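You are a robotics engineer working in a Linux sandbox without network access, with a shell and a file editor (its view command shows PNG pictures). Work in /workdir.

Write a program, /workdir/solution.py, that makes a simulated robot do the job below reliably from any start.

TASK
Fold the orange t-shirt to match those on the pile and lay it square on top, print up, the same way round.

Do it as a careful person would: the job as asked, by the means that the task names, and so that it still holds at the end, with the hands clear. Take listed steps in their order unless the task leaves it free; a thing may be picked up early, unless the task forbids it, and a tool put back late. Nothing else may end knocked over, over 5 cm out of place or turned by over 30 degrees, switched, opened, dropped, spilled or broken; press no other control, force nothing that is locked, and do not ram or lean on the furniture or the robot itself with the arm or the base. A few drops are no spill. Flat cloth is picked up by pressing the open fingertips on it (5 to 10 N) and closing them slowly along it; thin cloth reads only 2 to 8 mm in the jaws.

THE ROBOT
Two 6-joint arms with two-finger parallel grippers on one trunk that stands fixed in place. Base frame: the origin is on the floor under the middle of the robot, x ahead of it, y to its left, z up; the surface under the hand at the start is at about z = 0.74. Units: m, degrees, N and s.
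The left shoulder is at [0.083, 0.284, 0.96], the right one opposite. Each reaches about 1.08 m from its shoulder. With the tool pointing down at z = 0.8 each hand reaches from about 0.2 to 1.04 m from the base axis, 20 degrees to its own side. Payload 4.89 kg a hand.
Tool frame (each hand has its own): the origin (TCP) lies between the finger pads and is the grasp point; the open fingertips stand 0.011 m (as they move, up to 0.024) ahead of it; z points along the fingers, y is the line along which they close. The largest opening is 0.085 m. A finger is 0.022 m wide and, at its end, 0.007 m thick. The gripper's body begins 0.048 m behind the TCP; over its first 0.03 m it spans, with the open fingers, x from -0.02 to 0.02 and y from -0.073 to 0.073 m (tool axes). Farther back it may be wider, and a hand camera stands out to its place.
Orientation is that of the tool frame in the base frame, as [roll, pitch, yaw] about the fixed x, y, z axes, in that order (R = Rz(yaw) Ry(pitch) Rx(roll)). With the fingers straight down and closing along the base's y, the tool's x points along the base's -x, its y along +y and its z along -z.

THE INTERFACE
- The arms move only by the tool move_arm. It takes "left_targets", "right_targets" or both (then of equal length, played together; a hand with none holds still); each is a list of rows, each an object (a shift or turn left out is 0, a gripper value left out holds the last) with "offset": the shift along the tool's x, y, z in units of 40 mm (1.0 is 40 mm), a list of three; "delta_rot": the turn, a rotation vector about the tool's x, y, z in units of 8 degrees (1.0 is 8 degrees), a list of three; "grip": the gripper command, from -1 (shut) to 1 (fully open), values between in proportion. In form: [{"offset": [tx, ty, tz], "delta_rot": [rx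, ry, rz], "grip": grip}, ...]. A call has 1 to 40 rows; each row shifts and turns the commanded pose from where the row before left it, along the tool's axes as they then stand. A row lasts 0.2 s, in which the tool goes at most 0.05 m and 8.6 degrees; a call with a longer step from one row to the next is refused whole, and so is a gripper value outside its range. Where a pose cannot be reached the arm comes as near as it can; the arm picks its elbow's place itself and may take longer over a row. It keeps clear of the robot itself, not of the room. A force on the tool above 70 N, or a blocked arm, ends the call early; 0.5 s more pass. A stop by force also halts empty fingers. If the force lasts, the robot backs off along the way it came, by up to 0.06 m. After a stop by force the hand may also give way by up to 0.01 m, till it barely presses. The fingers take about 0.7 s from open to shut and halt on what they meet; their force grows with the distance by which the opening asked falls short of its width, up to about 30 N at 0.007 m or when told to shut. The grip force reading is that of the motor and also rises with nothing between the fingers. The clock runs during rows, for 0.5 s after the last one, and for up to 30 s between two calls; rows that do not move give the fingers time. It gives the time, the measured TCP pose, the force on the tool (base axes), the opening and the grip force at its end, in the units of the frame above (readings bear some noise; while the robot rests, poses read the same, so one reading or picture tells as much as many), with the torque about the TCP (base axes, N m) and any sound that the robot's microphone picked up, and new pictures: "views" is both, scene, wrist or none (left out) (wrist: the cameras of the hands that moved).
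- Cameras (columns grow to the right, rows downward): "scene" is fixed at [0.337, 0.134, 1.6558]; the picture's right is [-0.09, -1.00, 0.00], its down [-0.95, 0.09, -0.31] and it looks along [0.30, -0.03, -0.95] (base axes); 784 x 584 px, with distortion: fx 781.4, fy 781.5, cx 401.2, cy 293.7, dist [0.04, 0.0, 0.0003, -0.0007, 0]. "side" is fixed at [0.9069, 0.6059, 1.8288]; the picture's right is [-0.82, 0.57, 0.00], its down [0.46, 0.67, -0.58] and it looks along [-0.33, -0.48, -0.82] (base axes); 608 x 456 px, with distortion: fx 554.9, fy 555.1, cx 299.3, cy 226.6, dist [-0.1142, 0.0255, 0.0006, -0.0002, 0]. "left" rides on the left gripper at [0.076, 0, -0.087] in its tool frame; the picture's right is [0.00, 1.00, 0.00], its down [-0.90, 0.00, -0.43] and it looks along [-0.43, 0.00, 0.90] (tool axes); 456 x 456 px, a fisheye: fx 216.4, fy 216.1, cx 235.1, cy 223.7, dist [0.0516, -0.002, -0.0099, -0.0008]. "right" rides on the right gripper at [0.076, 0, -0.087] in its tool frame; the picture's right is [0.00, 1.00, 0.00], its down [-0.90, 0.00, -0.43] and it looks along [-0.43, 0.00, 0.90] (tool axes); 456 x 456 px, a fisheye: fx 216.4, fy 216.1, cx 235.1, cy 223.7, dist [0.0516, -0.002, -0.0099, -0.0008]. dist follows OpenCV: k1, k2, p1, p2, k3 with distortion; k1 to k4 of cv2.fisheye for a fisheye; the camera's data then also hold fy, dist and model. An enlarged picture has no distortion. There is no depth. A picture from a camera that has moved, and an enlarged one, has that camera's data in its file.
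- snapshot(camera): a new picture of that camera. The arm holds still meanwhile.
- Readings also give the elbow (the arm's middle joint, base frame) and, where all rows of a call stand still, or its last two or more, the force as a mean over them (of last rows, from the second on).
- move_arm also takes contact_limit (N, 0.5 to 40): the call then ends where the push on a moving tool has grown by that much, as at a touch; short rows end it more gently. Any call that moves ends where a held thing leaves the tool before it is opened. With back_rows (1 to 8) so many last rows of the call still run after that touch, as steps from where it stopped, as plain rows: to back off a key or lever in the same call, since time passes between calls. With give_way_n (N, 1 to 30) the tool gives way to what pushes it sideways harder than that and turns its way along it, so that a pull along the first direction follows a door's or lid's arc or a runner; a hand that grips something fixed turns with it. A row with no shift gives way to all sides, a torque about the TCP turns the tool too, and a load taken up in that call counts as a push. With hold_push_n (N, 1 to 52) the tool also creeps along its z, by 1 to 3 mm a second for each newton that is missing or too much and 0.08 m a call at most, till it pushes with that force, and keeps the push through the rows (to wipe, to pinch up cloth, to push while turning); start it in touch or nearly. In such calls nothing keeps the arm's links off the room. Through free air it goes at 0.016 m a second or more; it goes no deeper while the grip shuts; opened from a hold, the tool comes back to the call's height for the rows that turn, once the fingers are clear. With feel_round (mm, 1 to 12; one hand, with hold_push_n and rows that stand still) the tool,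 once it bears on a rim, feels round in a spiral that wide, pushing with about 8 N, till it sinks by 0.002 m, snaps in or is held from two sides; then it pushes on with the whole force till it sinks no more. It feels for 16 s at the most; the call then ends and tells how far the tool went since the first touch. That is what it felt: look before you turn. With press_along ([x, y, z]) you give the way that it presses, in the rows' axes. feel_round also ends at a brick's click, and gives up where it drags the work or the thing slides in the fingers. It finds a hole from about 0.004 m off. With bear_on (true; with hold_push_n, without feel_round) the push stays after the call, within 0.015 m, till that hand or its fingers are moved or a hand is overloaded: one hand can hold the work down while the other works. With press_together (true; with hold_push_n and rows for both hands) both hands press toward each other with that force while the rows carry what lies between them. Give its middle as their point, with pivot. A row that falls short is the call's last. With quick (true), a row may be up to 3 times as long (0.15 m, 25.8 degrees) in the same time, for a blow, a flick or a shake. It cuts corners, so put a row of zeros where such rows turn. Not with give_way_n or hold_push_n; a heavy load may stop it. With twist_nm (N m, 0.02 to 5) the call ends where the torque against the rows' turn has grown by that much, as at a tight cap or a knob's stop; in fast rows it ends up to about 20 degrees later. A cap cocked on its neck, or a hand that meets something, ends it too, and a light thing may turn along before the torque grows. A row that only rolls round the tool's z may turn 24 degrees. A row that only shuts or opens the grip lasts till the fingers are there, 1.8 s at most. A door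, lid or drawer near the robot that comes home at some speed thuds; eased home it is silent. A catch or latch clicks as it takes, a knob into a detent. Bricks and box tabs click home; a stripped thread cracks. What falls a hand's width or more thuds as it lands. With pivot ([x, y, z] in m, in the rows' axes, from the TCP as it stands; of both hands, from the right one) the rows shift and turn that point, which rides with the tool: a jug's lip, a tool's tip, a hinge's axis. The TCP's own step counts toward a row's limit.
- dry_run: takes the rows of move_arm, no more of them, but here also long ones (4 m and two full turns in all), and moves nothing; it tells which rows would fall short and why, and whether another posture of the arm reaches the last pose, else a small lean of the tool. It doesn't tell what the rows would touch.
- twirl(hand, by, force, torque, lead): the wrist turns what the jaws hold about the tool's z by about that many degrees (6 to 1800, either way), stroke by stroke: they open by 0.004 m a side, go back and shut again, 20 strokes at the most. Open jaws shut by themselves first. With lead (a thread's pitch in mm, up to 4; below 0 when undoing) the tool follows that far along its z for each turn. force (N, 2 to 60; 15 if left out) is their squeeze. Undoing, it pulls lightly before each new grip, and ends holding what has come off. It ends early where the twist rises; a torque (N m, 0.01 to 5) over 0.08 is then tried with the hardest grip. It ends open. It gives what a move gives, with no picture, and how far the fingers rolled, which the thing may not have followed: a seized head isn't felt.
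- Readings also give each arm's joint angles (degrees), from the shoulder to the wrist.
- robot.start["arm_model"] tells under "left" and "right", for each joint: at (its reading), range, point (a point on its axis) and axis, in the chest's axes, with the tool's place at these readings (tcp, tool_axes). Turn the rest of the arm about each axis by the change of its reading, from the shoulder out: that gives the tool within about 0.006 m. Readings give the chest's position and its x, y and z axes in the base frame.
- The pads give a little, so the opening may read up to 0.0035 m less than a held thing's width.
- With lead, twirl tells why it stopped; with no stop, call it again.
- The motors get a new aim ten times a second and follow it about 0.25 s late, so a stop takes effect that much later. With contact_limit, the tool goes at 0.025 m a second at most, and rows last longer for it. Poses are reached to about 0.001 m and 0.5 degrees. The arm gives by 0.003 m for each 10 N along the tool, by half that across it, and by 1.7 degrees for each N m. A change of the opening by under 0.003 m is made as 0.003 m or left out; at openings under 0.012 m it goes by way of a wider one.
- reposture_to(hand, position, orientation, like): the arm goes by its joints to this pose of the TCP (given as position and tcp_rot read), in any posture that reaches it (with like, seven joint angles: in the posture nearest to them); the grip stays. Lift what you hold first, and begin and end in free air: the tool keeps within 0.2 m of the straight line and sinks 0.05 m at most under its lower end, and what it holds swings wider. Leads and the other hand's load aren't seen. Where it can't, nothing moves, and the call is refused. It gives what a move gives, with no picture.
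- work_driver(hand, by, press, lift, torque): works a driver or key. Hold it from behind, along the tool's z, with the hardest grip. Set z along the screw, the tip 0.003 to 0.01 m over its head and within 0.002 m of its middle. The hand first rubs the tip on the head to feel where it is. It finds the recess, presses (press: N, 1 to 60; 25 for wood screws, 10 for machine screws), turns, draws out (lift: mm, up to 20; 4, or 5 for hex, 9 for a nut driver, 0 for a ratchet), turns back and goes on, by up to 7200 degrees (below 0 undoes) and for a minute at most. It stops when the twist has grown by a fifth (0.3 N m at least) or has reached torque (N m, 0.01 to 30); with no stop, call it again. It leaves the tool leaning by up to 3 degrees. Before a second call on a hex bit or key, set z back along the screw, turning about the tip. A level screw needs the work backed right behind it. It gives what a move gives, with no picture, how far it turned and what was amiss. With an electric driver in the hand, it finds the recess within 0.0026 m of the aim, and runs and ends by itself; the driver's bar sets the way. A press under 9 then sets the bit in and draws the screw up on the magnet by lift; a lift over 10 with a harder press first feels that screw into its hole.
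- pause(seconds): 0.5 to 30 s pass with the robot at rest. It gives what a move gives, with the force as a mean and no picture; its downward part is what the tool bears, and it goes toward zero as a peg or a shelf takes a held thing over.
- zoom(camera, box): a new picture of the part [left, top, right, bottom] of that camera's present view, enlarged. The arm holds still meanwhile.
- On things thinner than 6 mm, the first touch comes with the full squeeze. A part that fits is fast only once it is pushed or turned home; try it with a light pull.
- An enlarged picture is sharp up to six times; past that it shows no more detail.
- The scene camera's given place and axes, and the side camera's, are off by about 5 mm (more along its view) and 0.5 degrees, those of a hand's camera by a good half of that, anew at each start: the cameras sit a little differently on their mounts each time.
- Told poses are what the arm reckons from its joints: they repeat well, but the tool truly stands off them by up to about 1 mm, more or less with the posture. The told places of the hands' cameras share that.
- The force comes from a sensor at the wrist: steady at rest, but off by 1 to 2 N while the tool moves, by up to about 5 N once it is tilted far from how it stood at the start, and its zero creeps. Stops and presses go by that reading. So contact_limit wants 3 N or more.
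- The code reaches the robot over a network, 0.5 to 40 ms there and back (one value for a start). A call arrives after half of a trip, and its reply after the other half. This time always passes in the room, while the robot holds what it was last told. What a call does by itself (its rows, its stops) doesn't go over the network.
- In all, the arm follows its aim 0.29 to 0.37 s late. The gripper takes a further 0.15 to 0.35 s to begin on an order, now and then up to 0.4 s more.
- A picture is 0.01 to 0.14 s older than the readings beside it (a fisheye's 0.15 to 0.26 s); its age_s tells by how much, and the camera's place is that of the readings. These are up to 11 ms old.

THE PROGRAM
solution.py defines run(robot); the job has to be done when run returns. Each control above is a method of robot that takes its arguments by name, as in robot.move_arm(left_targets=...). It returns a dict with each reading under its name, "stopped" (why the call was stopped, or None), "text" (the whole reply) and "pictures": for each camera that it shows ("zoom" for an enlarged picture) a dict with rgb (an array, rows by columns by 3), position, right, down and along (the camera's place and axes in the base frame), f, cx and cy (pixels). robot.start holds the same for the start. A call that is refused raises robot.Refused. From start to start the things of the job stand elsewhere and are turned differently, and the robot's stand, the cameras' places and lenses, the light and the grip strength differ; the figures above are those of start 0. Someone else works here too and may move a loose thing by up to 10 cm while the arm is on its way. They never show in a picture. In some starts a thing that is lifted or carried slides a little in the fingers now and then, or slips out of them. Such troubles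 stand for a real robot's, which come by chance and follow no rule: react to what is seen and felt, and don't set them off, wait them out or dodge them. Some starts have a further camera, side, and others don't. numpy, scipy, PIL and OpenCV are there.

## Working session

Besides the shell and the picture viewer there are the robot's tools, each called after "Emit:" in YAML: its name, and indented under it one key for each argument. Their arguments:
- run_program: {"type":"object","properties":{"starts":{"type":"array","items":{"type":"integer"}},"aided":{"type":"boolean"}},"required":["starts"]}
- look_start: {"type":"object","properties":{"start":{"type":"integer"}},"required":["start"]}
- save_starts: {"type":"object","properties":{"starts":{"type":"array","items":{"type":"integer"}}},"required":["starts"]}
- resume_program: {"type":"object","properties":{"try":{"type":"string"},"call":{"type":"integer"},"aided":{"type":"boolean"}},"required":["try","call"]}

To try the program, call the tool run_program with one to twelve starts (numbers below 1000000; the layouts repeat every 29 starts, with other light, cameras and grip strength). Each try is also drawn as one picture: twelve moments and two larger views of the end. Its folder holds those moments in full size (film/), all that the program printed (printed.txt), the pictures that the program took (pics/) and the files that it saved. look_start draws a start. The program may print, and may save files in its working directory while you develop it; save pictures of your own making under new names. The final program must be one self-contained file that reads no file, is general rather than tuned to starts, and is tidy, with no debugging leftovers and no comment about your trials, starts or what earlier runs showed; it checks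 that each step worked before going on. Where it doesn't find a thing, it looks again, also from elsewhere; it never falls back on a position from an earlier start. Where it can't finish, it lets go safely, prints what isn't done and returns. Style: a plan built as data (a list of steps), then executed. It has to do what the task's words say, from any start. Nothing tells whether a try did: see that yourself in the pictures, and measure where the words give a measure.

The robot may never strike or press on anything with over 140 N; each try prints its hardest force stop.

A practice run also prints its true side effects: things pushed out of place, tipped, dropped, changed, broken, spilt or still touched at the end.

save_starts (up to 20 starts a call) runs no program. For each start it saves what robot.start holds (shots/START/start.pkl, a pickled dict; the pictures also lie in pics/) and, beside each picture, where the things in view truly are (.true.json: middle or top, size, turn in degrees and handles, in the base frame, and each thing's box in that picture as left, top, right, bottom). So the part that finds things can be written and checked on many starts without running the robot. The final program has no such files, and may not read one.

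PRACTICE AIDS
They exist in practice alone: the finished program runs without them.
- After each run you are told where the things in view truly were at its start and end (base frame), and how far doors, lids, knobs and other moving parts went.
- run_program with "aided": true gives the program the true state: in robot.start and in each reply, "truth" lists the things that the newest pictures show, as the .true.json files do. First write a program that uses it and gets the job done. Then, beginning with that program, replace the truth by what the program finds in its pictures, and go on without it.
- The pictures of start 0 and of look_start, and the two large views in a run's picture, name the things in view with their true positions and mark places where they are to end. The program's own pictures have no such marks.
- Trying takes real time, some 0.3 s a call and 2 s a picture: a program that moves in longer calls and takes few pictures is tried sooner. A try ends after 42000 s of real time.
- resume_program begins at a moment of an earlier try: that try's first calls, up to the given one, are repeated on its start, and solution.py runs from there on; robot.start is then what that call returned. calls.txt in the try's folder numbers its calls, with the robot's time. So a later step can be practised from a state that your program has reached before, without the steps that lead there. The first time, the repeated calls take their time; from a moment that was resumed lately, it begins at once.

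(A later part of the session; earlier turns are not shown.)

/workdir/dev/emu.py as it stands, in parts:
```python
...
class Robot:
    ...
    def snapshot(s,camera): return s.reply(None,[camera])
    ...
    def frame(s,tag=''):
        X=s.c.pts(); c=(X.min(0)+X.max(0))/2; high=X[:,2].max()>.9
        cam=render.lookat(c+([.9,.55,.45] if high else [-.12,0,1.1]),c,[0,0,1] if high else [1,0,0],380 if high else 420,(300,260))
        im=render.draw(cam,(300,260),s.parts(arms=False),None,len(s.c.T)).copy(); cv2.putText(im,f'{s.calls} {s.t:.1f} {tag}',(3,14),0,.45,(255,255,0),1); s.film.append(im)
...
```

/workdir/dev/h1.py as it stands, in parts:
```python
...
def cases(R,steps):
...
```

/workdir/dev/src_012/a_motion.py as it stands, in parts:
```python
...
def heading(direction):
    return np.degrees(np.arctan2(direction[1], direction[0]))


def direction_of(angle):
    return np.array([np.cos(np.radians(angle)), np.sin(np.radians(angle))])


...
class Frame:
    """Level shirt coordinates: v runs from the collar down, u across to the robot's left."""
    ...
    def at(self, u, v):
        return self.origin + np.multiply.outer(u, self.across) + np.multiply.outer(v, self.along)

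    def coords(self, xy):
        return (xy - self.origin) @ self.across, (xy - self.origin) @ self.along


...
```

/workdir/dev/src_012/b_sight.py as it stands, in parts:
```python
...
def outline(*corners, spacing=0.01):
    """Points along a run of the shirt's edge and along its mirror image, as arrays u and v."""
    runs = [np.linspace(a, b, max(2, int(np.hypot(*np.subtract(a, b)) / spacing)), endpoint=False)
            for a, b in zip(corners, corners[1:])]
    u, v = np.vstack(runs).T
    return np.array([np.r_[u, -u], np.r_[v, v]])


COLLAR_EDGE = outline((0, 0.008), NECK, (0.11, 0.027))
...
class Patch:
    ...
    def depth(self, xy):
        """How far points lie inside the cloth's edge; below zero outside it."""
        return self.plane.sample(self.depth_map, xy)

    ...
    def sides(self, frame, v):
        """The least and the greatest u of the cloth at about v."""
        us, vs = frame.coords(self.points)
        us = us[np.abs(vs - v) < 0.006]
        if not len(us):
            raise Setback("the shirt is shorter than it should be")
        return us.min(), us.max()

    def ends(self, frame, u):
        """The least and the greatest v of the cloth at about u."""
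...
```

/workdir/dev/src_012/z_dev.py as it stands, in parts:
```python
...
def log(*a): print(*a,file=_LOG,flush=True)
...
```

View /workdir/view/a.jpg

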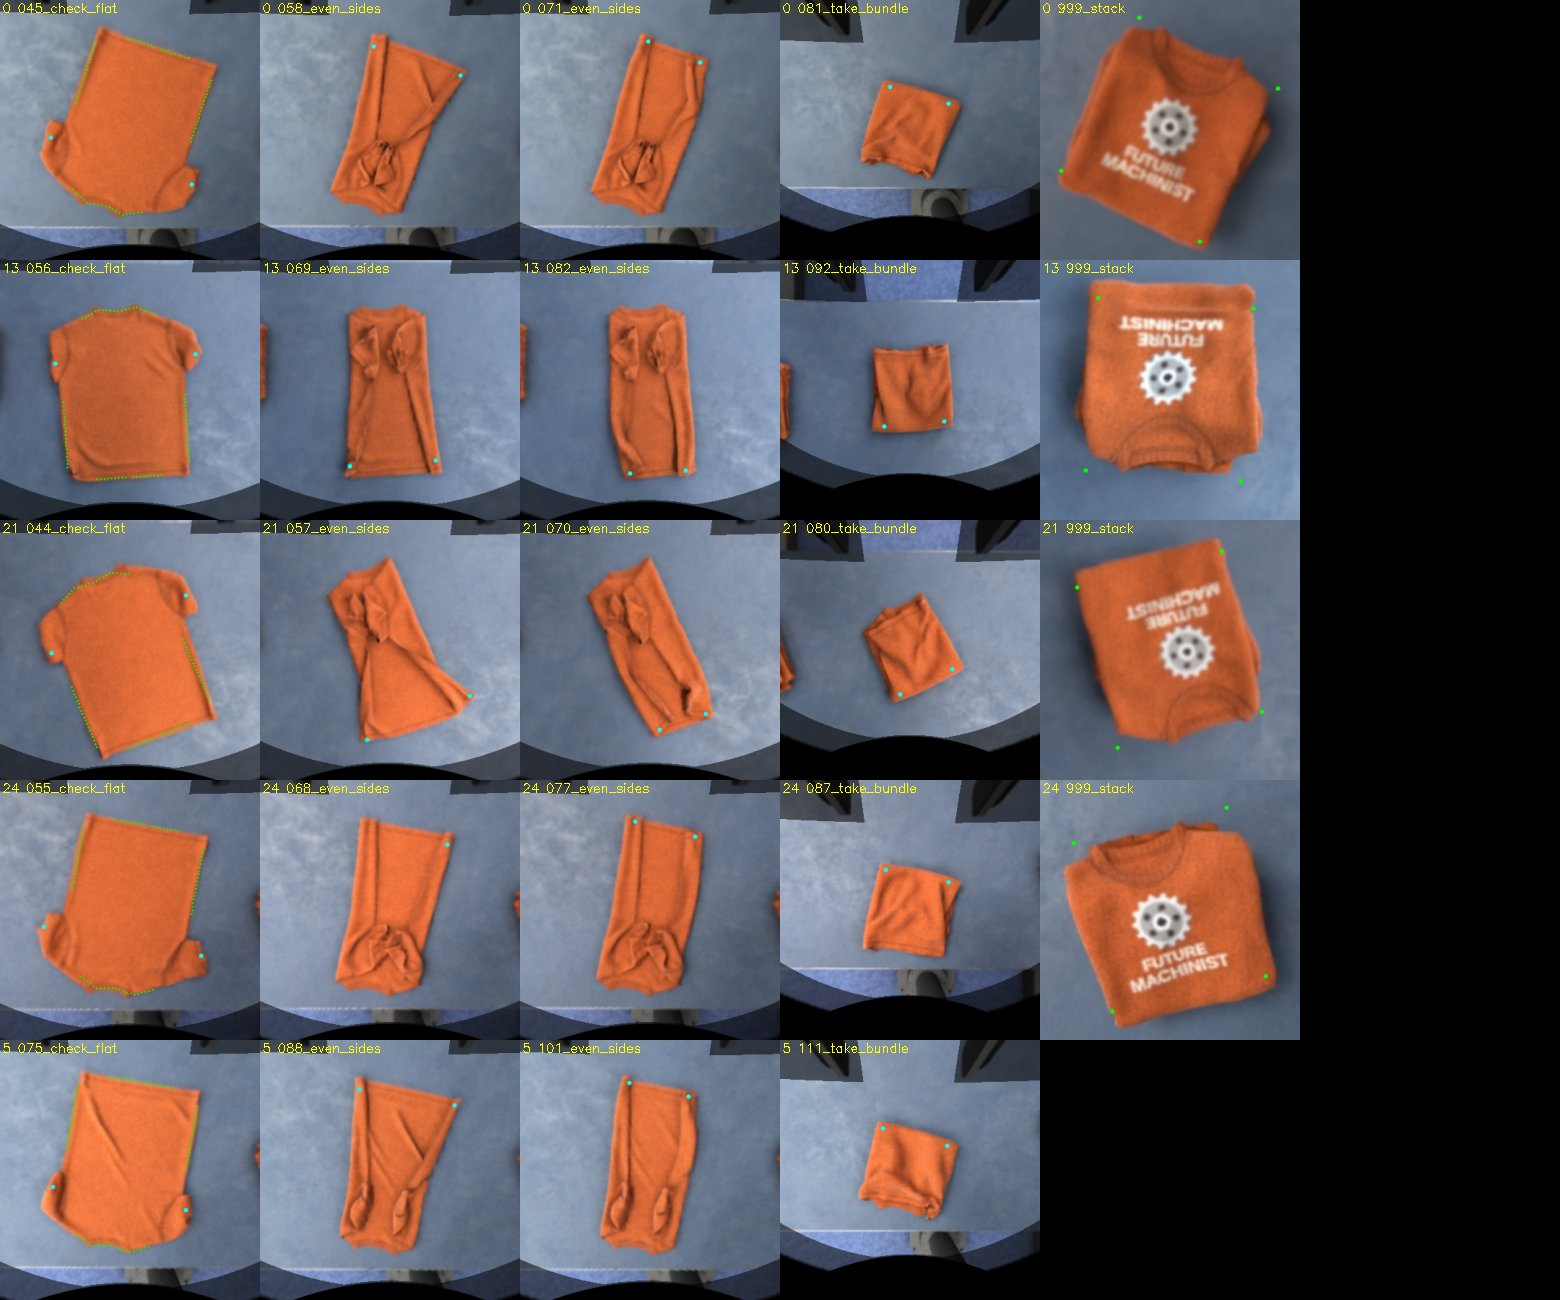

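```bash
cd /workdir && cat > dev/h2.py <<'E'
import sys; sys.path.insert(0,'/workdir/dev'); from h1 import *
def fit(self, guess, edge, shift=0.06, turn=20,cap=.015):
    u, v = edge
    for _ in range(4):
        steps = np.linspace(-1, 1, 9); pivot = guess.at(0, v.mean())
        shifts = shift * np.dstack(np.meshgrid(steps, steps)).reshape(-1, 2)
        frames = [Frame(pivot - v.mean() * direction_of(angle), angle) for angle in guess.angle + turn * steps]
        points = np.array([frame.at(u, v) for frame in frames])[:, None] + shifts[None, :, None]
        misfit = np.mean(np.minimum(np.abs(self.depth(points)), max(cap, shift / 2))**2,axis=2)
        i, j = np.unravel_index(misfit.argmin(), misfit.shape)
        guess, shift, turn = Frame(frames[i].origin + shifts[j], frames[i].angle), shift / 3, turn / 3
    return guess
H=(.173,.476); SE=outline((H[0],.25),(H[0],.44)); HE=outline((.09,H[1]),(0,H[1])); prof=[]
for R in ('012',):
  for name,work,cloth in cases(R,('check_flat',)):
    d='/workdir/runs/'+name.split('/')[0]; n=int(name.split('/m')[1][:3]); L=open(d+'/log.txt').read()
    m=re.search(r'#%d snapshot.*\n\s+tee (\[\[.*\]\]) (\[.*?\])'%n,L); P=np.array(eval(m[1])+[eval(m[2])])[:,:2]
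    f=fit(cloth,work,np.hstack([COLLAR_EDGE,SE,HE])); c=fit(cloth,f,COLLAR_EDGE,.02,8)
    u,v=f.coords(P); mid=[np.mean(cloth.sides(f,x)) for x in (.03,.05,.26,.3,.44)]; w=[np.ptp(cloth.sides(f,x)) for x in (.26,.35,.44)]
    t=Frame(P[4],heading(P[:2].mean(0)-P[4])); prof.append([cloth.ends(t,x)[0] for x in np.arange(-.14,.141,.01)])
    print(name[4:12].ljust(8),'neck u %5.1f v %5.1f | collarfit err %5.1f | hem mid %5.1f v %3.0f %3.0f'%(u[4]*1e3,v[4]*1e3,1e3*c.coords(P[4])[0],u[:2].mean()*1e3,*v[:2]*1e3),'mids',np.round(np.array(mid)*1e3),'w',np.round(np.array(w)*1e3))
prof=np.array(prof); print(np.round(np.median(np.r_[prof,prof[:,::-1]],0)[14:]*1e3))
E
python3 dev/h2.py
```

```text
start13/ neck u   5.1 v   5.7 | collarfit err   4.1 | hem mid  -2.3 v 476 454 mids [ 7.  6. -0.  1. -4.] w [348. 344. 332.]
start16/ neck u   6.9 v  10.6 | collarfit err   2.1 | hem mid   8.9 v 481 484 mids [ 7. -0. -1. -1. -1.] w [348. 346. 345.]
start19/ neck u  -5.6 v  15.2 | collarfit err   1.4 | hem mid  -2.8 v 471 466 mids [10. -2. -2. -0. -1.] w [352. 352. 345.]
start21/ neck u   1.0 v  -2.0 | collarfit err   1.4 | hem mid  -2.9 v 470 472 mids [-7. -2.  1.  0. -1.] w [353. 352. 341.]
start24/ neck u   1.5 v  10.4 | collarfit err  -2.0 | hem mid  -2.7 v 481 484 mids [18. 17. -1. -1. -4.] w [348. 348. 345.]
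start26/ neck u   5.5 v   7.6 | collarfit err  -2.2 | hem mid   0.5 v 480 485 mids [ 2. -2. -1. -0. -1.] w [352. 350. 341.]
start28/ neck u   7.2 v   5.8 | collarfit err   1.1 | hem mid  10.1 v 471 483 mids [10.  7. -1. -1.  0.] w [352. 351. 347.]
start4/m neck u   3.1 v   9.3 | collarfit err  -2.1 | hem mid   4.6 v 476 480 mids [ 8. -1. -2. -1.  1.] w [348. 345. 337.]
start5/m neck u   2.7 v   1.4 | collarfit err  -1.4 | hem mid   0.4 v 469 476 mids [ 8.  5. -1. -1.  1.] w [341. 344. 337.]
start6/m neck u -10.1 v   1.7 | collarfit err  -0.4 | hem mid -14.2 v 465 473 mids [-12.  -6.   2.   1.  -1.] w [349. 348. 341.]
start9/m neck u   2.9 v  13.0 | collarfit err  -8.1 | hem mid   1.5 v 471 474 mids [ 3.  2. -2. -1.  1.] w [355. 353. 347.]
[  0.  -0.  -0.  -4.  -8. -10.  -7.  -3.   3.   8.  12.  17.  20.  24.
  28.]
```

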